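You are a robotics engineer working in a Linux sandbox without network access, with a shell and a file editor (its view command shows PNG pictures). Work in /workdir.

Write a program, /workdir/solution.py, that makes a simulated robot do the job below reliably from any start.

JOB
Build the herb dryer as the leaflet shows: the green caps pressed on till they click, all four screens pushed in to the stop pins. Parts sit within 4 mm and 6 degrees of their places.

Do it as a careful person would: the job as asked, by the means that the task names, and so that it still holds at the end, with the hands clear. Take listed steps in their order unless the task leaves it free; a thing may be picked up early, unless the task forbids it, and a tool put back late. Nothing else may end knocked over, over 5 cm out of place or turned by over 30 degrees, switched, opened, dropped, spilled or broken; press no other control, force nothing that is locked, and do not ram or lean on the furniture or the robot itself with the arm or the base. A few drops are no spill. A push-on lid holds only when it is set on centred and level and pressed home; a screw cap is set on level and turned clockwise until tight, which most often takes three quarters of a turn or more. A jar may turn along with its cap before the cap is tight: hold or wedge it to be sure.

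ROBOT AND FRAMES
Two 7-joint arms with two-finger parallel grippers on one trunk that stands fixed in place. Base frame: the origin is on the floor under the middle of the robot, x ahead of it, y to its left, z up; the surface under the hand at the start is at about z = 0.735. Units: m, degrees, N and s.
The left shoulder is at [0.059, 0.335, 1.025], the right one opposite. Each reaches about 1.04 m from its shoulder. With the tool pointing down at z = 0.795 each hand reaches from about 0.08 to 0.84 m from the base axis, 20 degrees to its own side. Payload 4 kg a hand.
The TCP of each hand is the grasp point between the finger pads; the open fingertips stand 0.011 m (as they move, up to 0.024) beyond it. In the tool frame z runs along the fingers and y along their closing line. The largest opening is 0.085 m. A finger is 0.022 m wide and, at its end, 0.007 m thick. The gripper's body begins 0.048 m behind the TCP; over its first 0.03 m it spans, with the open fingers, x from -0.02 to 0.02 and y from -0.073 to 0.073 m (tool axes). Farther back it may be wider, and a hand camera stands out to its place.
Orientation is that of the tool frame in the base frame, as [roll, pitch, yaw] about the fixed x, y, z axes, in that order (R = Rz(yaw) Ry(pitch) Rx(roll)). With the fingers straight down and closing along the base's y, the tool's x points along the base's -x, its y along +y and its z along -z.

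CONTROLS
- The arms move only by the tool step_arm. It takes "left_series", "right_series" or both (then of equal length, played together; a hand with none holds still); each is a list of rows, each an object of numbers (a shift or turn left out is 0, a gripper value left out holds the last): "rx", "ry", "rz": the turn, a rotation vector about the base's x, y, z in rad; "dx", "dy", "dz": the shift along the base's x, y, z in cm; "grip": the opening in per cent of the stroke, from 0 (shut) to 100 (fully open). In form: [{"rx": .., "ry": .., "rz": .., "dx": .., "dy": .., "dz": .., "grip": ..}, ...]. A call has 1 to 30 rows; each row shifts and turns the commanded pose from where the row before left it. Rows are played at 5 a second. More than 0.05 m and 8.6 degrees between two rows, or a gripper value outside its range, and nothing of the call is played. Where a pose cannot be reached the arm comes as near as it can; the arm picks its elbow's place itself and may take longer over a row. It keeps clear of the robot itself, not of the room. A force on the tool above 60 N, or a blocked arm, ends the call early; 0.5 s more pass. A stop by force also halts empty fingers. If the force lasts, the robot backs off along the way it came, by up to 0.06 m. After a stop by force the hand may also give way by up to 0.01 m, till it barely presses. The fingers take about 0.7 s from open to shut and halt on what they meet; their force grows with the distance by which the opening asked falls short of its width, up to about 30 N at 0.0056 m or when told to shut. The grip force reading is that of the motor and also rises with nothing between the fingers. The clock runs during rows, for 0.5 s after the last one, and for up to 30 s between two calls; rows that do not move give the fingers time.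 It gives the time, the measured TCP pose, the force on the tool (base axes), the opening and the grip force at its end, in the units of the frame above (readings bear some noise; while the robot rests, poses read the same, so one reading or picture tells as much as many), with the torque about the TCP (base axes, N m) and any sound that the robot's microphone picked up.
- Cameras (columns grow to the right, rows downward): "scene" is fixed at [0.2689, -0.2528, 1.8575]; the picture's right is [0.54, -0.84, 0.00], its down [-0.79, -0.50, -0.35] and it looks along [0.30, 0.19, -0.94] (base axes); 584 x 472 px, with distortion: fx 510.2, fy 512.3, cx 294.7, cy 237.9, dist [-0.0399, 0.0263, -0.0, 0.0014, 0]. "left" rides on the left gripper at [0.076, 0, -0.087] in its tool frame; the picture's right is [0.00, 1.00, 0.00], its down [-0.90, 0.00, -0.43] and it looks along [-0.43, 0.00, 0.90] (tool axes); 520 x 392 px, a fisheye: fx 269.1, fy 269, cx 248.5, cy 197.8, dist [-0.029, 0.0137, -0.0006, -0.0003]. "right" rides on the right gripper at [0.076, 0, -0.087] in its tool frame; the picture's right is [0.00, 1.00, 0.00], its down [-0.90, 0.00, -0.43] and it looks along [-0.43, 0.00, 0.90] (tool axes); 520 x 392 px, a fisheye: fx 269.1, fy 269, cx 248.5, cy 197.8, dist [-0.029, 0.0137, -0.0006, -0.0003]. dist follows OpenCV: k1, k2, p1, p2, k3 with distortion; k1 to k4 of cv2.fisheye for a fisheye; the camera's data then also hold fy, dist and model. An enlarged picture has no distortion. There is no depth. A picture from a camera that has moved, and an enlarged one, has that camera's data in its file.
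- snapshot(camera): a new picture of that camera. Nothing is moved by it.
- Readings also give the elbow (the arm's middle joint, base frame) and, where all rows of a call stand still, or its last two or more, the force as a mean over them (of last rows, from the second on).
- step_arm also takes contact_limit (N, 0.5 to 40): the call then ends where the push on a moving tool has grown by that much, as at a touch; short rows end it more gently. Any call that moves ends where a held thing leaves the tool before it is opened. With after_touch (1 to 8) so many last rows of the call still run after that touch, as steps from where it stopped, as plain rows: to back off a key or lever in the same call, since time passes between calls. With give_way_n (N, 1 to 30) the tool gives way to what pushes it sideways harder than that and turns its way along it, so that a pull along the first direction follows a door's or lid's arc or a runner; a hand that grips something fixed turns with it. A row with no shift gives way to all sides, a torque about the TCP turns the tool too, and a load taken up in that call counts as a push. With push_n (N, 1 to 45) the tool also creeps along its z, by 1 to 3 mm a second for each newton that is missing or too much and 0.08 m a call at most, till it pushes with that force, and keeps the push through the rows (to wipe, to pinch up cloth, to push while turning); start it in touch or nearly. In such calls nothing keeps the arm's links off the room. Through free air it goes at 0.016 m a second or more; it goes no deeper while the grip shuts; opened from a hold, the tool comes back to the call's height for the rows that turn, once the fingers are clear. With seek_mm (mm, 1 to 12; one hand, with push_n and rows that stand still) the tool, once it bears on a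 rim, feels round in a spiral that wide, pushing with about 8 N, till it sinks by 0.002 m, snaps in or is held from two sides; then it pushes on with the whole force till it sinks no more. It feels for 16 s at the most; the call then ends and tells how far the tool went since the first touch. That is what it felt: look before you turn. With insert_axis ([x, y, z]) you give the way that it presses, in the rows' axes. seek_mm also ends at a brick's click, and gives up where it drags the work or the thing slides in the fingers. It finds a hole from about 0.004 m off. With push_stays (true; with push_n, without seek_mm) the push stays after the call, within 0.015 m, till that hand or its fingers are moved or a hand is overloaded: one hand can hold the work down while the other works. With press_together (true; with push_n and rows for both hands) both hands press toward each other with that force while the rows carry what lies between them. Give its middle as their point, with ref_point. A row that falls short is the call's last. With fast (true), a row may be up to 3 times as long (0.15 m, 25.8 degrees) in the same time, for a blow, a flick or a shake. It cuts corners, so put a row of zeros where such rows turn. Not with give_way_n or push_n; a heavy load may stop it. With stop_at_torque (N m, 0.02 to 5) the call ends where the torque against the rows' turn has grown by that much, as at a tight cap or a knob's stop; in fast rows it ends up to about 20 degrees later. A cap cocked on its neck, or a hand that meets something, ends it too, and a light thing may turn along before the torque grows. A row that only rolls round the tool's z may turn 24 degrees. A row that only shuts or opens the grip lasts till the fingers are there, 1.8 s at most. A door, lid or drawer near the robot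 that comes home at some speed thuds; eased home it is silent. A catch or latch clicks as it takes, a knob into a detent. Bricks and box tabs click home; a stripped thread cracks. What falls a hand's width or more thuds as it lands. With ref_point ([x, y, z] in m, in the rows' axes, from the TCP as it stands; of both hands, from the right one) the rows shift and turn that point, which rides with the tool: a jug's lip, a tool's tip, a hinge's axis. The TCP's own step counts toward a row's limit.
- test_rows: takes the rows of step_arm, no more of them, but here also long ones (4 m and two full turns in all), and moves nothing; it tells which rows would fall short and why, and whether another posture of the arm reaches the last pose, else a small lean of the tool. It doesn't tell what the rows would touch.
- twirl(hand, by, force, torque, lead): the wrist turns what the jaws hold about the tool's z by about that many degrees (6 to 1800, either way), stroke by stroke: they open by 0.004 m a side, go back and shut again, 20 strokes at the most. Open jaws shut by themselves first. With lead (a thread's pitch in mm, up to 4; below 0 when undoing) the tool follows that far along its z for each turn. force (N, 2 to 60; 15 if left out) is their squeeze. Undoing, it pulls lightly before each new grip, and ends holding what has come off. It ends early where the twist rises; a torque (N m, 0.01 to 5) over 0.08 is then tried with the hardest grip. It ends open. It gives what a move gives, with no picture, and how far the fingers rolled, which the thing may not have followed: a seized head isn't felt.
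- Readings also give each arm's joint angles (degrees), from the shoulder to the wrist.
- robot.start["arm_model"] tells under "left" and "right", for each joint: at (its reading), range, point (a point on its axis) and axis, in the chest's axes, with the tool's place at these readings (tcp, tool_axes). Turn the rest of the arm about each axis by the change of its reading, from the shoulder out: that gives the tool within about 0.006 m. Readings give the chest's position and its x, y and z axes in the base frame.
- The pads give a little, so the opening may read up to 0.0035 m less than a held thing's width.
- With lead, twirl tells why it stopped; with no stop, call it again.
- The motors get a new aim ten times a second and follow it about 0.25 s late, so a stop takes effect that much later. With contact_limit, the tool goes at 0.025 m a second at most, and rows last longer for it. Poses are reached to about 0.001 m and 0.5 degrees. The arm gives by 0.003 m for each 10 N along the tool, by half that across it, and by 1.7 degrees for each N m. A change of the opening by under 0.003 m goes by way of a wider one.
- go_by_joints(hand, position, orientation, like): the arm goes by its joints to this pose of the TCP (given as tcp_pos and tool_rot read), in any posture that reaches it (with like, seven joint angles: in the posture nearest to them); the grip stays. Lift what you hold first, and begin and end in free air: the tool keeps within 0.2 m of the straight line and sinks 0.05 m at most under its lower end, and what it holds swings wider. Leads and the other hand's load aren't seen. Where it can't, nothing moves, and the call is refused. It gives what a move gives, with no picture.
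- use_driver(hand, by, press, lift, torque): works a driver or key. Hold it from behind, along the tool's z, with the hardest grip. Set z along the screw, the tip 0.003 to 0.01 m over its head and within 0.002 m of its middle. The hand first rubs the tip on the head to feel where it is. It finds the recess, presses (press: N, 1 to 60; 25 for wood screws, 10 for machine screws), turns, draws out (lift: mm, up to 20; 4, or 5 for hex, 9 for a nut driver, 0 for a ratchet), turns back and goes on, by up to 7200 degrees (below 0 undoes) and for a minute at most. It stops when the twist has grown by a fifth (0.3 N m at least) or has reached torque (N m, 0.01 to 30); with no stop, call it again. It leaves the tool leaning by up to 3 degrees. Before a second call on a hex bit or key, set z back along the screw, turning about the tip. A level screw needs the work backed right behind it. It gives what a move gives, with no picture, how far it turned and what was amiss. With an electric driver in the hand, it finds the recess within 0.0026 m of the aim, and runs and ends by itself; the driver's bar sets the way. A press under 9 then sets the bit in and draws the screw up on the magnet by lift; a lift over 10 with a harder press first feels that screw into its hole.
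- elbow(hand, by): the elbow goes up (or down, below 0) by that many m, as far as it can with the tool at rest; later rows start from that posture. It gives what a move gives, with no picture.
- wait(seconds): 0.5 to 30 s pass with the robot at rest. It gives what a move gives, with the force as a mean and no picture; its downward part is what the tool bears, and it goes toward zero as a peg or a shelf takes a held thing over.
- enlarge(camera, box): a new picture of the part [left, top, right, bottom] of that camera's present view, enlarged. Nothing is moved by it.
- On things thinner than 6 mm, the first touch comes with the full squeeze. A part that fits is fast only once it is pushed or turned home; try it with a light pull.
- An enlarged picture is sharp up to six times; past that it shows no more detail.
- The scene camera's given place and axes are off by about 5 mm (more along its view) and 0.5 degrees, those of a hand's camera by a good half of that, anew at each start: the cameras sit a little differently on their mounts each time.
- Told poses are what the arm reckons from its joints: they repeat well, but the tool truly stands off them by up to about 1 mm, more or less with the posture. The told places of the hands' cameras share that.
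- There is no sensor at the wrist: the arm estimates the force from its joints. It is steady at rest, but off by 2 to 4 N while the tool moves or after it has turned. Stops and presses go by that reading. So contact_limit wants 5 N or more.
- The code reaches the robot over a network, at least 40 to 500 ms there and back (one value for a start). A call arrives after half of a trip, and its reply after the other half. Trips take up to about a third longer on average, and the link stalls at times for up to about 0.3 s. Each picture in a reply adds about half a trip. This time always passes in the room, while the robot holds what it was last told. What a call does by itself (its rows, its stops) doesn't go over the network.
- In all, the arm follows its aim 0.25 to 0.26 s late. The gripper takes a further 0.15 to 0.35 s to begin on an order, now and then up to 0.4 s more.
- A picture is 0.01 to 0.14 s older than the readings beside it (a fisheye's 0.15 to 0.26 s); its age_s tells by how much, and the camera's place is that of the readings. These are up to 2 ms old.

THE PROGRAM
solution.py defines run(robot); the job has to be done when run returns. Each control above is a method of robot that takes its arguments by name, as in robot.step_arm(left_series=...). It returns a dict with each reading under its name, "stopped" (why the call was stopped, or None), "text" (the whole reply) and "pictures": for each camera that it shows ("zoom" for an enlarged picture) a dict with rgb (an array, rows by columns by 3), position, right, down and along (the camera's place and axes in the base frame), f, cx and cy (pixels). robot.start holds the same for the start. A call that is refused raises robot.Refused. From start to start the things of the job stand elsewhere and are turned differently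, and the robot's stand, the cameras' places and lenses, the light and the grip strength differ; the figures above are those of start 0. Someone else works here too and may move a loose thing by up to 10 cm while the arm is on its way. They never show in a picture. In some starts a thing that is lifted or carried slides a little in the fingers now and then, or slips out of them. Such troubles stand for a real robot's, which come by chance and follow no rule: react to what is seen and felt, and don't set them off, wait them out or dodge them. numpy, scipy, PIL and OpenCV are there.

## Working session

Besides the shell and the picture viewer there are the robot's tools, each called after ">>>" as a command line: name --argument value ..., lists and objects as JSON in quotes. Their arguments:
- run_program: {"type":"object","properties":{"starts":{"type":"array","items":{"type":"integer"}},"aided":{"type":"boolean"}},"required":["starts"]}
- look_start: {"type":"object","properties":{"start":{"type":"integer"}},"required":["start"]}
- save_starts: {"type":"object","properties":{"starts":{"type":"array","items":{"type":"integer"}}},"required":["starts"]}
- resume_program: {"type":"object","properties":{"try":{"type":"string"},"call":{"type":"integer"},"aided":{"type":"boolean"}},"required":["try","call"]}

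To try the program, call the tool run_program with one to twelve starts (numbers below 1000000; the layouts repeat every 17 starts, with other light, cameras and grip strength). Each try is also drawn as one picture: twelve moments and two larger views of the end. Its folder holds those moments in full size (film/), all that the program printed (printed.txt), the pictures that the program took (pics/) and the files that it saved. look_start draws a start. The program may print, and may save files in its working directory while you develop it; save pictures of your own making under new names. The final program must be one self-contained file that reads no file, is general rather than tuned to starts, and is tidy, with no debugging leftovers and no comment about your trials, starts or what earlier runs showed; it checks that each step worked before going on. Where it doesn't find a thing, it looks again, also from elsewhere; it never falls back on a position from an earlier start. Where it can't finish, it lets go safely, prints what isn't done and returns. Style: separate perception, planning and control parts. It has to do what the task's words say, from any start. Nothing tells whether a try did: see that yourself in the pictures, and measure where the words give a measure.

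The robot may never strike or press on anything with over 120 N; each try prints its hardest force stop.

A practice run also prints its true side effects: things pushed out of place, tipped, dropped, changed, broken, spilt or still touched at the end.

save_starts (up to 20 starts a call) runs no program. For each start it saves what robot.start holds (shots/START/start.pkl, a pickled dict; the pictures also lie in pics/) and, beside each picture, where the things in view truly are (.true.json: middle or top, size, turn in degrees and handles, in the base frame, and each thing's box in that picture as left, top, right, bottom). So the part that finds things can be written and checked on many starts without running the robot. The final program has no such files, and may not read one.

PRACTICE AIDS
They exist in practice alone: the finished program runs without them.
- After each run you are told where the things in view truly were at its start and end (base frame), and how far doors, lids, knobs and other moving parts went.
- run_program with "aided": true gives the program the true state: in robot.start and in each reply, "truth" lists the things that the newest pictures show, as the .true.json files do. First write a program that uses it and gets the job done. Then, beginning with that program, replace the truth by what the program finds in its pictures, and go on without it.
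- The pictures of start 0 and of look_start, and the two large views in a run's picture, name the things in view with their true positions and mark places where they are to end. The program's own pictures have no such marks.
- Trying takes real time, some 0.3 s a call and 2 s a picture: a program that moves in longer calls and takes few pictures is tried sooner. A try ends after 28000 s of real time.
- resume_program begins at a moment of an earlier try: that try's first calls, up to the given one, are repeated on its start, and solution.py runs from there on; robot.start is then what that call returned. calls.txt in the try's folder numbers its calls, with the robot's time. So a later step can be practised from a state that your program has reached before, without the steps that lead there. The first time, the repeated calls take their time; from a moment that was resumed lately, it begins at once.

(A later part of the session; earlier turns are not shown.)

>>> run_program --starts '[17,18,20,21,22,23,24,27,28,30,32,33]' --aided true

```text
start 17: the program ran to its end; ended at 1587 s after 755 calls; force stops 0; side effects: none; picture: runs/020_start17/film.png
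truly, at the start (base frame, m): side frame middle [0.631, 0.249, 0.837], turned -90.0 degrees; top rail middle [0.501, -0.084, 0.75], turned -90.0 degrees; stop pin middle [0.517, 0.257, 0.839], turned -90.0 degrees; side frame middle [0.631, -0.418, 0.837], turned 90.0 degrees; top rail middle [0.446, -0.084, 0.75], turned -90.0 degrees; stop pin middle [0.515, -0.425, 0.839], turned -90.0 degrees; gauze screen middle [0.484, 0.131, 0.752], turned -90.0 degrees; gauze screen middle [0.468, -0.283, 0.752], turned 9.0 degrees; gauze screen middle [0.638, 0.131, 0.752], turned -90.0 degrees; gauze screen middle [0.638, -0.299, 0.752], turned -90.0 degrees; green cap middle [0.574, 0.289, 0.753], turned 154.0 degrees; green cap middle [0.563, -0.517, 0.744], turned 58.0 degrees; green cap middle [0.703, 0.354, 0.744], turned 142.0 degrees; green cap middle [0.41, -0.546, 0.744], turned -94.0 degrees; dryer work board middle [0.561, -0.084, 0.762], turned -90.0 degrees; dryer base middle [0.621, -0.084, 0.757], turned -90.0 degrees
truly, at the end (base frame, m): side frame middle [0.621, -0.008, 0.845], turned -90.0 degrees; top rail middle [0.67, -0.084, 0.923], turned -90.0 degrees; stop pin middle [0.671, -0.049, 0.849], turned -65.0 degrees; side frame middle [0.621, -0.16, 0.845], turned 90.0 degrees; top rail middle [0.574, -0.084, 0.923], turned -90.0 degrees; stop pin middle [0.671, -0.119, 0.849], turned -178.0 degrees; gauze screen middle [0.484, 0.131, 0.752], turned -90.0 degrees; gauze screen middle [0.468, -0.283, 0.752], turned 9.0 degrees; gauze screen middle [0.465, 0.094, 0.768], turned -101.0 degrees; gauze screen middle [0.605, -0.085, 0.788], turned -90.0 degrees; green cap middle [0.574, 0.289, 0.753], turned 154.0 degrees; green cap middle [0.563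, -0.517, 0.744], turned 58.0 degrees; green cap middle [0.703, 0.354, 0.744], turned 142.0 degrees; green cap middle [0.41, -0.546, 0.744], turned -94.0 degrees
DROP stop pin 0.5 (614 -236 1083)
right stop pin: the stop pin left the fingers
right stop pin: the stop pin is not where it was
right stop pin: the stop pin left the fingers
DROP screen 0.54 (476 87 863)
screen 1: the screen left the fingers
The herb dryer is built.
calls 755 clock 1587 real 3499 cpu 549

start 18: the program ran to its end; ended at 1589 s after 728 calls; force stops 0; side effects: none; picture: runs/020_start18/film.png
truly, at the start (base frame, m): side frame middle [0.631, 0.349, 0.837], turned -90.0 degrees; top rail middle [0.501, 0.016, 0.75], turned -90.0 degrees; stop pin middle [0.517, 0.357, 0.839], turned -90.0 degrees; side frame middle [0.631, -0.317, 0.837], turned 90.0 degrees; top rail middle [0.446, 0.016, 0.75], turned -90.0 degrees; stop pin middle [0.515, -0.325, 0.839], turned -90.0 degrees; gauze screen middle [0.484, 0.231, 0.752], turned -90.0 degrees; gauze screen middle [0.484, -0.199, 0.752], turned -90.0 degrees; gauze screen middle [0.677, 0.227, 0.752], turned -176.0 degrees; gauze screen middle [0.698, -0.184, 0.752], turned -4.0 degrees; green cap middle [0.568, 0.401, 0.753], turned -118.0 degrees; green cap middle [0.39, -0.163, 0.744], turned 176.0 degrees; green cap middle [0.39, 0.093, 0.744], turned -152.0 degrees; green cap middle [0.505, -0.368, 0.753], turned -107.0 degrees; dryer work board middle [0.561, 0.016, 0.762], turned -90.0 degrees; dryer base middle [0.621, 0.016, 0.757], turned -90.0 degrees
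truly, at the end (base frame, m): side frame middle [0.621, 0.092, 0.845], turned -90.0 degrees; top rail middle [0.573, 0.016, 0.923], turned -90.0 degrees; stop pin middle [0.671, 0.051, 0.849], turned 165.0 degrees; side frame middle [0.621, -0.06, 0.845], turned 90.0 degrees; top rail middle [0.67, 0.016, 0.923], turned 90.0 degrees; stop pin middle [0.671, -0.018, 0.849], turned 16.0 degrees; gauze screen middle [0.484, 0.231, 0.752], turned -90.0 degrees; gauze screen middle [0.605, 0.017, 0.788], turned -90.0 degrees; gauze screen middle [0.677, 0.227, 0.752], turned -176.0 degrees; gauze screen middle [0.698, -0.184, 0.752], turned -4.0 degrees; green cap middle [0.568, 0.401, 0.753], turned -118.0 degrees; green cap middle [0.39, -0.163, 0.744], turned 176.0 degrees; green cap middle [0.39, 0.093, 0.744], turned -152.0 degrees; green cap middle [0.505, -0.368, 0.753], turned -107.0 degrees
DROP side frame 0.24 (639 -245 906)
right side frame: the side frame left the fingers
DROP top rail 0.02 (498 18 796)
rear rail: the top rail left the fingers
rear rail: the top rail is not where it was
DROP stop pin 0.25 (562 -214 975)
right stop pin: the stop pin left the fingers
DROP screen 0.21 (477 -171 809)
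screen 1: the screen left the fingers
The herb dryer is built.
calls 728 clock 1589 real 3459 cpu 505

start 20: the program ran to its end; ended at 1467 s after 665 calls; force stops 0; side effects: none; picture: runs/020_start20/film.png
truly, at the start (base frame, m): side frame middle [0.481, 0.249, 0.837], turned -90.0 degrees; top rail middle [0.317, -0.105, 0.75], turned -83.0 degrees; stop pin middle [0.367, 0.257, 0.839], turned -90.0 degrees; side frame middle [0.481, -0.418, 0.837], turned 90.0 degrees; top rail middle [0.263, -0.103, 0.75], turned -87.0 degrees; stop pin middle [0.365, -0.425, 0.839], turned -90.0 degrees; gauze screen middle [0.334, 0.131, 0.752], turned -90.0 degrees; gauze screen middle [0.334, -0.299, 0.752], turned -90.0 degrees; gauze screen middle [0.488, 0.131, 0.752], turned -90.0 degrees; gauze screen middle [0.488, -0.299, 0.752], turned -90.0 degrees; green cap middle [0.354, 0.405, 0.744], turned -153.0 degrees; green cap middle [0.585, -0.54, 0.744], turned 167.0 degrees; green cap middle [0.32, 0.364, 0.744], turned -172.0 degrees; green cap middle [0.489, -0.465, 0.753], turned 132.0 degrees; dryer base middle [0.471, -0.084, 0.757], turned -90.0 degrees; dryer leaflet middle [0.765, -0.215, 0.868], turned -84.0 degrees
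truly, at the end (base frame, m): side frame middle [0.471, -0.008, 0.845], turned -90.0 degrees; top rail middle [0.519, -0.084, 0.923], turned -90.0 degrees; stop pin middle [0.521, -0.049, 0.849], turned 180.0 degrees; side frame middle [0.471, -0.16, 0.845], turned 90.0 degrees; top rail middle [0.422, -0.084, 0.923], turned -90.0 degrees; stop pin middle [0.52, -0.118, 0.849], turned 108.0 degrees; gauze screen middle [0.334, 0.131, 0.752], turned -90.0 degrees; gauze screen middle [0.334, -0.297, 0.752], turned -90.0 degrees; gauze screen middle [0.455, -0.085, 0.788], turned -90.0 degrees; gauze screen middle [0.488, -0.299, 0.752], turned -90.0 degrees; green cap middle [0.354, 0.405, 0.744], turned -153.0 degrees; green cap middle [0.585, -0.54, 0.744], turned 167.0 degrees; green cap middle [0.32, 0.364, 0.744], turned -172.0 degrees; green cap middle [0.489, -0.465, 0.753], turned 132.0 degrees
DROP top rail 1.0 (422 -84 971)
front rail: the top rail left the fingers
DROP stop pin 0.39 (515 -316 1040)
right stop pin: the stop pin left the fingers
DROP screen 0.54 (318 66 846)
screen 1: the screen left the fingers
The herb dryer is built.
calls 665 clock 1467 real 3043 cpu 461

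start 21: the program ran to its end; ended at 1238 s after 639 calls; force stops 0; side effects: none; picture: runs/020_start21/film.png
truly, at the start (base frame, m): side frame middle [0.631, 0.249, 0.837], turned -90.0 degrees; top rail middle [0.507, -0.071, 0.75], turned -95.0 degrees; stop pin middle [0.517, 0.257, 0.839], turned -90.0 degrees; side frame middle [0.631, -0.418, 0.837], turned 90.0 degrees; top rail middle [0.446, -0.084, 0.75], turned -90.0 degrees; stop pin middle [0.515, -0.425, 0.839], turned -90.0 degrees; gauze screen middle [0.484, 0.131, 0.752], turned -90.0 degrees; gauze screen middle [0.47, -0.33, 0.752], turned -174.0 degrees; gauze screen middle [0.638, 0.131, 0.752], turned -90.0 degrees; gauze screen middle [0.66, -0.309, 0.752], turned 162.0 degrees; green cap middle [0.539, 0.296, 0.753], turned -140.0 degrees; green cap middle [0.609, -0.558, 0.744], turned 83.0 degrees; green cap middle [0.428, 0.251, 0.753], turned -90.0 degrees; green cap middle [0.478, -0.54, 0.744], turned -37.0 degrees; dryer work board middle [0.561, -0.084, 0.762], turned -90.0 degrees; dryer base middle [0.621, -0.084, 0.757], turned -90.0 degrees
truly, at the end (base frame, m): side frame middle [0.621, -0.008, 0.845], turned -90.0 degrees; top rail middle [0.669, -0.084, 0.923], turned -89.0 degrees; stop pin middle [0.67, -0.049, 0.849], turned 166.0 degrees; side frame middle [0.621, -0.16, 0.845], turned 90.0 degrees; top rail middle [0.573, -0.084, 0.923], turned -89.0 degrees; stop pin middle [0.671, -0.118, 0.849], turned 15.0 degrees; gauze screen middle [0.484, 0.131, 0.752], turned -90.0 degrees; gauze screen middle [0.47, -0.33, 0.752], turned -174.0 degrees; gauze screen middle [0.605, -0.084, 0.788], turned -90.0 degrees; gauze screen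 middle [0.66, -0.309, 0.752], turned 162.0 degrees; green cap middle [0.539, 0.296, 0.753], turned -140.0 degrees; green cap middle [0.609, -0.558, 0.744], turned 83.0 degrees; green cap middle [0.428, 0.251, 0.753], turned -90.0 degrees; green cap middle [0.478, -0.54, 0.744], turned -37.0 degrees; door lever middle [0.139, 0.572, 1.021], turned to -0.0 degrees (shut 0.0, open 40.0)
truly, parts that move: door lever turns from 0 (shut) to 40 (open) degrees: -0 at the start, -0 to -0 on the way, -0 at the end
DROP top rail 0.7 (553 -81 976)
front rail: the top rail left the fingers
DROP stop pin 0.01 (515 -424 911)
right stop pin: the stop pin left the fingers
DROP screen 0.88 (483 -18 803)
screen 1: the screen left the fingers
The herb dryer is built.
calls 639 clock 1238 real 2602 cpu 329

start 22: the program ran to its end; ended at 1224 s after 526 calls; force stops 0; side effects: none; picture: runs/020_start22/film.png
truly, at the start (base frame, m): side frame middle [0.531, 0.299, 0.837], turned -90.0 degrees; top rail middle [0.401, -0.034, 0.75], turned -90.0 degrees; stop pin middle [0.417, 0.307, 0.839], turned -90.0 degrees; side frame middle [0.531, -0.368, 0.837], turned 90.0 degrees; top rail middle [0.346, -0.034, 0.75], turned -90.0 degrees; stop pin middle [0.415, -0.375, 0.839], turned -90.0 degrees; gauze screen middle [0.384, 0.181, 0.752], turned -90.0 degrees; gauze screen middle [0.372, -0.244, 0.752], turned -77.0 degrees; gauze screen middle [0.538, 0.181, 0.752], turned -90.0 degrees; gauze screen middle [0.538, -0.249, 0.752], turned -90.0 degrees; green cap middle [0.453, 0.345, 0.753], turned -127.0 degrees; green cap middle [0.392, -0.447, 0.744], turned 180.0 degrees; green cap middle [0.521, 0.376, 0.744], turned -119.0 degrees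; green cap middle [0.616, -0.497, 0.744], turned -50.0 degrees; dryer base middle [0.521, -0.034, 0.757], turned -90.0 degrees; dryer work board middle [0.461, -0.034, 0.762], turned -90.0 degrees
truly, at the end (base frame, m): side frame middle [0.521, 0.042, 0.845], turned -90.0 degrees; top rail middle [0.529, -0.031, 0.923], turned -91.0 degrees; stop pin middle [0.417, 0.307, 0.839], turned -90.0 degrees; side frame middle [0.521, -0.11, 0.845], turned 90.0 degrees; top rail middle [0.569, -0.035, 0.923], turned -90.0 degrees; stop pin middle [0.415, -0.375, 0.839], turned -90.0 degrees; gauze screen middle [0.384, 0.181, 0.752], turned -90.0 degrees; gauze screen middle [0.372, -0.244, 0.752], turned -77.0 degrees; gauze screen middle [0.538, 0.181, 0.752], turned -90.0 degrees; gauze screen middle [0.538, -0.249, 0.752], turned -90.0 degrees; green cap middle [0.453, 0.345, 0.753], turned -127.0 degrees; green cap middle [0.392, -0.447, 0.744], turned 180.0 degrees; green cap middle [0.521, 0.376, 0.744], turned -119.0 degrees; green cap middle [0.616, -0.497, 0.744], turned -50.0 degrees; door lever middle [0.039, 0.622, 1.021], turned to -0.0 degrees (shut 0.0, open 40.0)
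truly, parts that move: door lever turns from 0 (shut) to 40 (open) degrees: -0 at the start, -0 to -0 on the way, -0 at the end
DROP side frame 0.45 (545 169 908)
left side frame: the side frame left the fingers
DROP top rail 0.99 (564 -33 971)
rear rail: the top rail left the fingers
rear rail: the top rail is not where it was
front rail: no grasp brings the top rail to its place
front rail: the top rail is not where it was
front rail: no grasp brings the top rail to its place
front rail: the top rail is not where it was
Stopped because the front rail could not be fitted. Not done: front rail, right stop pin, left stop pin, screen 1.
calls 526 clock 1224 real 3019 cpu 638

start 23: the program ran to its end; ended at 1633 s after 685 calls; force stops 0; side effects: none; picture: runs/020_start23/film.png
truly, at the start (base frame, m): side frame middle [0.531, 0.349, 0.837], turned -90.0 degrees; top rail middle [0.401, 0.016, 0.75], turned -90.0 degrees; stop pin middle [0.417, 0.357, 0.839], turned -90.0 degrees; side frame middle [0.531, -0.317, 0.837], turned 90.0 degrees; top rail middle [0.346, 0.016, 0.75], turned -90.0 degrees; stop pin middle [0.415, -0.325, 0.839], turned -90.0 degrees; gauze screen middle [0.384, 0.231, 0.752], turned -90.0 degrees; gauze screen middle [0.384, -0.199, 0.752], turned -90.0 degrees; gauze screen middle [0.538, 0.231, 0.752], turned -90.0 degrees; gauze screen middle [0.538, -0.199, 0.752], turned -90.0 degrees; green cap middle [0.502, 0.458, 0.744], turned -127.0 degrees; green cap middle [0.362, -0.489, 0.744], turned -9.0 degrees; green cap middle [0.313, 0.129, 0.753], turned -179.0 degrees; green cap middle [0.313, -0.361, 0.753], turned 84.0 degrees; dryer base middle [0.521, 0.016, 0.757], turned -90.0 degrees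; dryer work board middle [0.461, 0.016, 0.762], turned -90.0 degrees
truly, at the end (base frame, m): side frame middle [0.521, 0.092, 0.845], turned -90.0 degrees; top rail middle [0.472, 0.016, 0.923], turned -90.0 degrees; stop pin middle [0.571, 0.05, 0.849], turned -125.0 degrees; side frame middle [0.521, -0.06, 0.845], turned 90.0 degrees; top rail middle [0.569, 0.016, 0.923], turned -90.0 degrees; stop pin middle [0.571, -0.018, 0.849], turned -5.0 degrees; gauze screen middle [0.384, 0.231, 0.752], turned -90.0 degrees; gauze screen middle [0.384, -0.199, 0.752], turned -90.0 degrees; gauze screen middle [0.505, 0.016, 0.788], turned -90.0 degrees; gauze screen middle [0.331, -0.135, 0.765], turned -97.0 degrees; green cap middle [0.502, 0.458, 0.744], turned -127.0 degrees; green cap middle [0.362, -0.489, 0.744], turned -9.0 degrees; green cap middle [0.313, 0.129, 0.753], turned -179.0 degrees; green cap middle [0.313, -0.361, 0.753], turned 84.0 degrees
DROP top rail 0.12 (402 15 832)
rear rail: the top rail left the fingers
DROP stop pin 0.5 (525 151 1098)
left stop pin: the stop pin left the fingers
solution.py:2551: UserWarning: Gimbal lock detected. Setting third angle to zero since it is not possible to uniquely determine all angles.
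  if after: _log(name.upper(), '->', after(s, r, *a))
DROP screen 0.41 (357 -144 813)
screen 1: the screen left the fingers
The herb dryer is built.
calls 685 clock 1633 real 3316 cpu 445

start 24: the program ran to its end; ended at 1549 s after 746 calls; force stops 0; side effects: none; picture: runs/020_start24/film.png
truly, at the start (base frame, m): side frame middle [0.631, 0.249, 0.837], turned -90.0 degrees; top rail middle [0.501, -0.084, 0.75], turned -90.0 degrees; stop pin middle [0.517, 0.257, 0.839], turned -90.0 degrees; side frame middle [0.631, -0.418, 0.837], turned 90.0 degrees; top rail middle [0.446, -0.084, 0.75], turned -90.0 degrees; stop pin middle [0.515, -0.425, 0.839], turned -90.0 degrees; gauze screen middle [0.484, 0.131, 0.752], turned -90.0 degrees; gauze screen middle [0.484, -0.299, 0.752], turned -90.0 degrees; gauze screen middle [0.638, 0.131, 0.752], turned -90.0 degrees; gauze screen middle [0.724, -0.284, 0.751], turned -174.0 degrees; green cap middle [0.765, 0.075, 0.744], turned -101.0 degrees; green cap middle [0.549, -0.461, 0.753], turned 57.0 degrees; green cap middle [0.4, 0.242, 0.744], turned -37.0 degrees; green cap middle [0.496, -0.495, 0.744], turned 178.0 degrees; dryer work board middle [0.561, -0.084, 0.762], turned -90.0 degrees; dryer base middle [0.621, -0.084, 0.757], turned -90.0 degrees
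truly, at the end (base frame, m): side frame middle [0.621, -0.008, 0.845], turned -90.0 degrees; top rail middle [0.669, -0.084, 0.923], turned -90.0 degrees; stop pin middle [0.67, -0.048, 0.85], turned -57.0 degrees; side frame middle [0.621, -0.16, 0.845], turned 90.0 degrees; top rail middle [0.574, -0.084, 0.923], turned -90.0 degrees; stop pin middle [0.67, -0.12, 0.849], turned 9.0 degrees; gauze screen middle [0.605, -0.083, 0.788], turned -90.0 degrees; gauze screen middle [0.484, -0.299, 0.752], turned -90.0 degrees; gauze screen middle [0.638, 0.131, 0.752], turned -90.0 degrees; gauze screen middle [0.725, -0.284, 0.751], turned -174.0 degrees; green cap middle [0.765, 0.075, 0.744], turned -101.0 degrees; green cap middle [0.59, -0.511, 0.744], turned 173.0 degrees; green cap middle [0.4, 0.242, 0.744], turned -37.0 degrees; green cap middle [0.496, -0.495, 0.744], turned 178.0 degrees
DROP side frame 0.41 (637 142 911)
left side frame: the side frame left the fingers
DROP top rail 0.06 (455 -81 812)
front rail: the top rail left the fingers
right stop pin: the stop pin left the fingers
DROP stop pin 0.23 (586 -364 990)
right stop pin: the stop pin left the fingers
DROP screen 0.88 (487 -97 811)
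screen 1: the screen left the fingers
The herb dryer is built.
calls 746 clock 1549 real 3108 cpu 438

start 27: the program ran to its end; ended at 1580 s after 726 calls; force stops 0; side effects: none; picture: runs/020_start27/film.png
truly, at the start (base frame, m): side frame middle [0.581, 0.249, 0.837], turned -90.0 degrees; top rail middle [0.412, -0.081, 0.75], turned 98.0 degrees; stop pin middle [0.467, 0.257, 0.839], turned -90.0 degrees; side frame middle [0.581, -0.417, 0.837], turned 90.0 degrees; top rail middle [0.34, -0.009, 0.741], turned -88.0 degrees; stop pin middle [0.465, -0.425, 0.839], turned -90.0 degrees; gauze screen middle [0.434, 0.131, 0.752], turned -90.0 degrees; gauze screen middle [0.434, -0.299, 0.752], turned -90.0 degrees; gauze screen middle [0.588, 0.131, 0.752], turned -90.0 degrees; gauze screen middle [0.588, -0.299, 0.752], turned -90.0 degrees; green cap middle [0.472, 0.367, 0.744], turned 110.0 degrees; green cap middle [0.588, -0.478, 0.753], turned 107.0 degrees; green cap middle [0.566, 0.315, 0.753], turned -141.0 degrees; green cap middle [0.471, -0.547, 0.744], turned 129.0 degrees; dryer base middle [0.571, -0.084, 0.757], turned -90.0 degrees; dryer work board middle [0.511, -0.084, 0.762], turned -90.0 degrees
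truly, at the end (base frame, m): side frame middle [0.571, -0.008, 0.845], turned -90.0 degrees; top rail middle [0.619, -0.084, 0.923], turned 90.0 degrees; stop pin middle [0.619, -0.048, 0.85], turned -166.0 degrees; side frame middle [0.571, -0.16, 0.845], turned 90.0 degrees; top rail middle [0.522, -0.085, 0.923], turned -90.0 degrees; stop pin middle [0.621, -0.118, 0.849], turned 93.0 degrees; gauze screen middle [0.434, 0.131, 0.752], turned -90.0 degrees; gauze screen middle [0.434, -0.299, 0.752], turned -90.0 degrees; gauze screen middle [0.435, 0.088, 0.772], turned -87.0 degrees; gauze screen middle [0.555, -0.084, 0.788], turned -90.0 degrees; green cap middle [0.472, 0.367, 0.744], turned 110.0 degrees; green cap middle [0.588, -0.478, 0.753], turned 107.0 degrees; green cap middle [0.566, 0.315, 0.753], turned -141.0 degrees; green cap middle [0.471, -0.547, 0.744], turned 129.0 degrees
DROP side frame 0.78 (587 -224 892)
right side frame: the side frame left the fingers
DROP top rail 0.66 (461 -20 983)
front rail: the top rail left the fingers
DROP stop pin 0.35 (594 -292 1030)
right stop pin: the stop pin left the fingers
DROP screen 0.49 (442 87 851)
screen 1: the screen left the fingers
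The herb dryer is built.
calls 726 clock 1580 real 3320 cpu 521

start 28: the program ran to its end; ended at 1200 s after 625 calls; force stops 0; side effects: none; picture: runs/020_start28/film.png
truly, at the start (base frame, m): side frame middle [0.631, 0.249, 0.837], turned -90.0 degrees; top rail middle [0.501, -0.084, 0.75], turned -90.0 degrees; stop pin middle [0.517, 0.257, 0.839], turned -90.0 degrees; side frame middle [0.631, -0.418, 0.837], turned 90.0 degrees; top rail middle [0.391, 0.027, 0.741], turned 92.0 degrees; stop pin middle [0.515, -0.425, 0.839], turned -90.0 degrees; gauze screen middle [0.484, 0.131, 0.752], turned -90.0 degrees; gauze screen middle [0.484, -0.299, 0.752], turned -90.0 degrees; gauze screen middle [0.694, 0.116, 0.752], turned 88.0 degrees; gauze screen middle [0.638, -0.299, 0.752], turned -90.0 degrees; green cap middle [0.807, 0.202, 0.744], turned 123.0 degrees; green cap middle [0.571, -0.553, 0.744], turned -162.0 degrees; green cap middle [0.457, 0.327, 0.744], turned -43.0 degrees; green cap middle [0.573, -0.464, 0.753], turned 64.0 degrees; dryer work board middle [0.561, -0.084, 0.762], turned -90.0 degrees; dryer base middle [0.621, -0.084, 0.757], turned -90.0 degrees
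truly, at the end (base frame, m): side frame middle [0.621, -0.008, 0.845], turned -90.0 degrees; top rail middle [0.669, -0.085, 0.923], turned -89.0 degrees; stop pin middle [0.67, -0.05, 0.849], turned -66.0 degrees; side frame middle [0.621, -0.16, 0.845], turned 90.0 degrees; top rail middle [0.574, -0.084, 0.923], turned 90.0 degrees; stop pin middle [0.671, -0.121, 0.849], turned 36.0 degrees; gauze screen middle [0.605, -0.084, 0.788], turned -90.0 degrees; gauze screen middle [0.475, -0.333, 0.752], turned -92.0 degrees; gauze screen middle [0.694, 0.116, 0.752], turned 88.0 degrees; gauze screen middle [0.505, -0.242, 0.806], turned -93.0 degrees; green cap middle [0.807, 0.202, 0.744], turned 123.0 degrees; green cap middle [0.571, -0.553, 0.744], turned -162.0 degrees; green cap middle [0.457, 0.327, 0.744], turned -43.0 degrees; green cap middle [0.573, -0.464, 0.753], turned 64.0 degrees
DROP stop pin 0.82 (684 -161 1057)
right stop pin: the stop pin left the fingers
DROP screen 0.6 (509 -130 949)
screen 1: the screen left the fingers
The herb dryer is built.
calls 625 clock 1200 real 2731 cpu 382

start 30: the program ran to its end; ended at 1055 s after 502 calls; force stops 0; side effects: none; picture: runs/020_start30/film.png
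truly, at the start (base frame, m): side frame middle [0.531, 0.399, 0.837], turned -90.0 degrees; top rail middle [0.401, 0.066, 0.75], turned -90.0 degrees; stop pin middle [0.417, 0.407, 0.839], turned -90.0 degrees; side frame middle [0.531, -0.268, 0.837], turned 90.0 degrees; top rail middle [0.322, 0.068, 0.75], turned -93.0 degrees; stop pin middle [0.415, -0.275, 0.839], turned -90.0 degrees; gauze screen middle [0.384, 0.281, 0.752], turned -90.0 degrees; gauze screen middle [0.384, -0.149, 0.752], turned -90.0 degrees; gauze screen middle [0.538, 0.281, 0.752], turned -90.0 degrees; gauze screen middle [0.538, -0.149, 0.752], turned -90.0 degrees; green cap middle [0.336, 0.462, 0.753], turned -175.0 degrees; green cap middle [0.313, -0.399, 0.744], turned 37.0 degrees; green cap middle [0.585, 0.525, 0.744], turned -135.0 degrees; green cap middle [0.629, -0.307, 0.746], turned -141.0 degrees; dryer base middle [0.521, 0.066, 0.757], turned -90.0 degrees; dryer work board middle [0.461, 0.066, 0.762], turned -90.0 degrees
truly, at the end (base frame, m): side frame middle [0.521, 0.142, 0.845], turned -90.0 degrees; top rail middle [0.568, 0.065, 0.923], turned -90.0 degrees; stop pin middle [0.463, 0.501, 0.746], turned -8.0 degrees; side frame middle [0.521, -0.01, 0.845], turned 90.0 degrees; top rail middle [0.473, 0.065, 0.923], turned -90.0 degrees; stop pin middle [0.567, 0.03, 0.85], turned 15.0 degrees; gauze screen middle [0.384, 0.281, 0.752], turned -90.0 degrees; gauze screen middle [0.384, -0.149, 0.752], turned -90.0 degrees; gauze screen middle [0.538, 0.281, 0.752], turned -90.0 degrees; gauze screen middle [0.538, -0.149, 0.752], turned -90.0 degrees; green cap middle [0.336, 0.462, 0.753], turned -175.0 degrees; green cap middle [0.313,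 -0.399, 0.744], turned 37.0 degrees; green cap middle [0.585, 0.525, 0.744], turned -135.0 degrees; green cap middle [0.629, -0.307, 0.746], turned -141.0 degrees; door lever middle [0.039, 0.722, 1.021], turned to -0.0 degrees (shut 0.0, open 40.0)
truly, parts that move: door lever turns from 0 (shut) to 40 (open) degrees: -0 at the start, -0 to -0 on the way, -0 at the end
DROP stop pin 0.03 (437 405 914)
left stop pin: the stop pin left the fingers
left stop pin: the stop pin is not where it was
left stop pin: no stop pin that fits is in sight
left stop pin: no stop pin that fits is in sight
Stopped because the left stop pin could not be fitted. Not done: left stop pin, screen 1.
calls 502 clock 1054 real 2437 cpu 393

start 32: the program ran to its end; ended at 912 s after 415 calls; force stops 0; side effects: none; picture: runs/020_start32/film.png
truly, at the start (base frame, m): side frame middle [0.581, 0.299, 0.837], turned -90.0 degrees; top rail middle [0.451, -0.034, 0.75], turned -90.0 degrees; stop pin middle [0.467, 0.307, 0.839], turned -90.0 degrees; side frame middle [0.581, -0.368, 0.837], turned 90.0 degrees; top rail middle [0.396, -0.034, 0.75], turned -90.0 degrees; stop pin middle [0.465, -0.375, 0.839], turned -90.0 degrees; gauze screen middle [0.434, 0.181, 0.752], turned -90.0 degrees; gauze screen middle [0.434, -0.249, 0.752], turned -90.0 degrees; gauze screen middle [0.588, 0.181, 0.752], turned -90.0 degrees; gauze screen middle [0.588, -0.249, 0.752], turned -90.0 degrees; green cap middle [0.411, 0.427, 0.744], turned -14.0 degrees; green cap middle [0.719, -0.438, 0.744], turned -23.0 degrees; green cap middle [0.363, 0.324, 0.753], turned 12.0 degrees; green cap middle [0.363, -0.359, 0.753], turned -109.0 degrees; dryer work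 board middle [0.511, -0.034, 0.762], turned -90.0 degrees; dryer base middle [0.571, -0.034, 0.757], turned -90.0 degrees
truly, at the end (base frame, m): side frame middle [0.571, 0.042, 0.845], turned -90.0 degrees; top rail middle [0.597, -0.025, 0.923], turned -90.0 degrees; stop pin middle [0.467, 0.307, 0.839], turned -90.0 degrees; side frame middle [0.571, -0.11, 0.845], turned 90.0 degrees; top rail middle [0.619, -0.035, 0.923], turned 90.0 degrees; stop pin middle [0.465, -0.375, 0.839], turned -90.0 degrees; gauze screen middle [0.434, 0.181, 0.752], turned -90.0 degrees; gauze screen middle [0.434, -0.249, 0.752], turned -90.0 degrees; gauze screen middle [0.588, 0.181, 0.752], turned -90.0 degrees; gauze screen middle [0.588, -0.249, 0.752], turned -90.0 degrees; green cap middle [0.411, 0.427, 0.744], turned -14.0 degrees; green cap middle [0.719, -0.438, 0.744], turned -23.0 degrees; green cap middle [0.363, 0.324, 0.753], turned 12.0 degrees; green cap middle [0.363, -0.359, 0.753], turned -109.0 degrees
DROP top rail 0.94 (598 -26 981)
rear rail: the top rail left the fingers
front rail: no top rail that fits is in sight
front rail: the top rail is not where it was
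front rail: no top rail that fits is in sight
front rail: no top rail that fits is in sight
Stopped because the front rail could not be fitted. Not done: front rail, right stop pin, left stop pin, screen 1.
calls 415 clock 912 real 2419 cpu 483

start 33: the program ran to its end; ended at 1330 s after 557 calls; force stops 0; side effects: none; picture: runs/020_start33/film.png
truly, at the start (base frame, m): side frame middle [0.531, 0.249, 0.837], turned -90.0 degrees; top rail middle [0.401, -0.084, 0.75], turned -90.0 degrees; stop pin middle [0.417, 0.257, 0.839], turned -90.0 degrees; side frame middle [0.531, -0.418, 0.837], turned 90.0 degrees; top rail middle [0.346, -0.084, 0.75], turned -90.0 degrees; stop pin middle [0.415, -0.425, 0.839], turned -90.0 degrees; gauze screen middle [0.384, 0.131, 0.752], turned -90.0 degrees; gauze screen middle [0.384, -0.299, 0.752], turned -90.0 degrees; gauze screen middle [0.538, 0.131, 0.752], turned -90.0 degrees; gauze screen middle [0.538, -0.299, 0.752], turned -90.0 degrees; green cap middle [0.64, 0.097, 0.744], turned -83.0 degrees; green cap middle [0.471, -0.535, 0.744], turned 82.0 degrees; green cap middle [0.644, 0.293, 0.744], turned -30.0 degrees; green cap middle [0.366, -0.593, 0.744], turned -66.0 degrees; dryer base middle [0.521, -0.084, 0.757], turned -90.0 degrees; dryer work board middle [0.461, -0.084, 0.762], turned -90.0 degrees
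truly, at the end (base frame, m): side frame middle [0.521, -0.008, 0.845], turned -90.0 degrees; top rail middle [0.57, -0.084, 0.923], turned -90.0 degrees; stop pin middle [0.631, -0.023, 0.766], turned -21.0 degrees; side frame middle [0.521, -0.16, 0.845], turned 90.0 degrees; top rail middle [0.473, -0.084, 0.923], turned -90.0 degrees; stop pin middle [0.571, -0.118, 0.849], turned 28.0 degrees; gauze screen middle [0.384, 0.131, 0.752], turned -90.0 degrees; gauze screen middle [0.384, -0.299, 0.752], turned -90.0 degrees; gauze screen middle [0.538, 0.131, 0.752], turned -90.0 degrees; gauze screen middle [0.538, -0.299, 0.752], turned -90.0 degrees; green cap middle [0.64, 0.097, 0.744], turned -83.0 degrees; green cap middle [0.471, -0.535, 0.744], turned 82.0 degrees; green cap middle [0.644, 0.293, 0.744], turned -30.0 degrees; green cap middle [0.366, -0.593, 0.744], turned -66.0 degrees; door lever middle [0.039, 0.572, 1.021], turned to -0.0 degrees (shut 0.0, open 40.0)
truly, parts that move: door lever turns from 0 (shut) to 40 (open) degrees: -0 at the start, -0 to -0 on the way, -0 at the end
front rail: the top rail is not where it was
DROP stop pin 0.98 (567 -43 1043)
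left stop pin: the stop pin left the fingers
left stop pin: no stop pin that fits is in sight
left stop pin: no stop pin that fits is in sight
left stop pin: the stop pin is not where it was
Stopped because the left stop pin could not be fitted. Not done: left stop pin, screen 1.
calls 557 clock 1330 real 2791 cpu 431
```

```bash
cd /workdir && ls && wc -l src/*.py && cat build.sh && diff -r src /tmp/src_020 && echo same
```

```text
D.npy
__pycache__
ana.py
build.sh
dev.py
devlog.py
ds.py
e1.py
e2.py
e3.py
e4.py
e5.py
ed.py
fake.py
lg.py
mont.py
par.sh
pics
rep.py
runs
shots
sm.sh
solution.py
src
start0
state.py
t1.py
t10.py
t11.py
t12.py
t13.py
t14.py
t15.py
t16.py
t17.py
t18.py
t19.py
t2.py
t20.py
t21.py
t22.py
t23.py
t24.py
t25.py
t26.py
t27.py
t28.py
t29.py
t3.py
t30.py
t31.py
t32.py
t33.py
t34.py
t35.py
t36.py
t37.py
t38.py
t39.py
t4.py
t40.py
t41.py
t5.py
t6.py
t7.py
t8.py
t9.py
tt.py
x_drop.py
x_press.py
x_room.py
xlib.py
   408 src/a_geometry.py
   273 src/b_fit.py
   381 src/c_find.py
    91 src/d_kin.py
   399 src/e_plan.py
   167 src/f_arm.py
   238 src/g_steps.py
   537 src/h_job.py
  2494 total
#!/bin/bash
cd /workdir
if [ "$1" = final ]; then cat src/*.py > solution.py; else
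(cat src/*.py; echo; echo "DEV_MAX=${1:-99}"; echo "DEV_WRAPS=[n for n in 'pick lay_down insert confirm free_hands check_assembly press_home'.split() if hasattr(Job,n)]"; cat devlog.py $2) > solution.py; fi
python3 -m py_compile solution.py && wc -l solution.py
same
```

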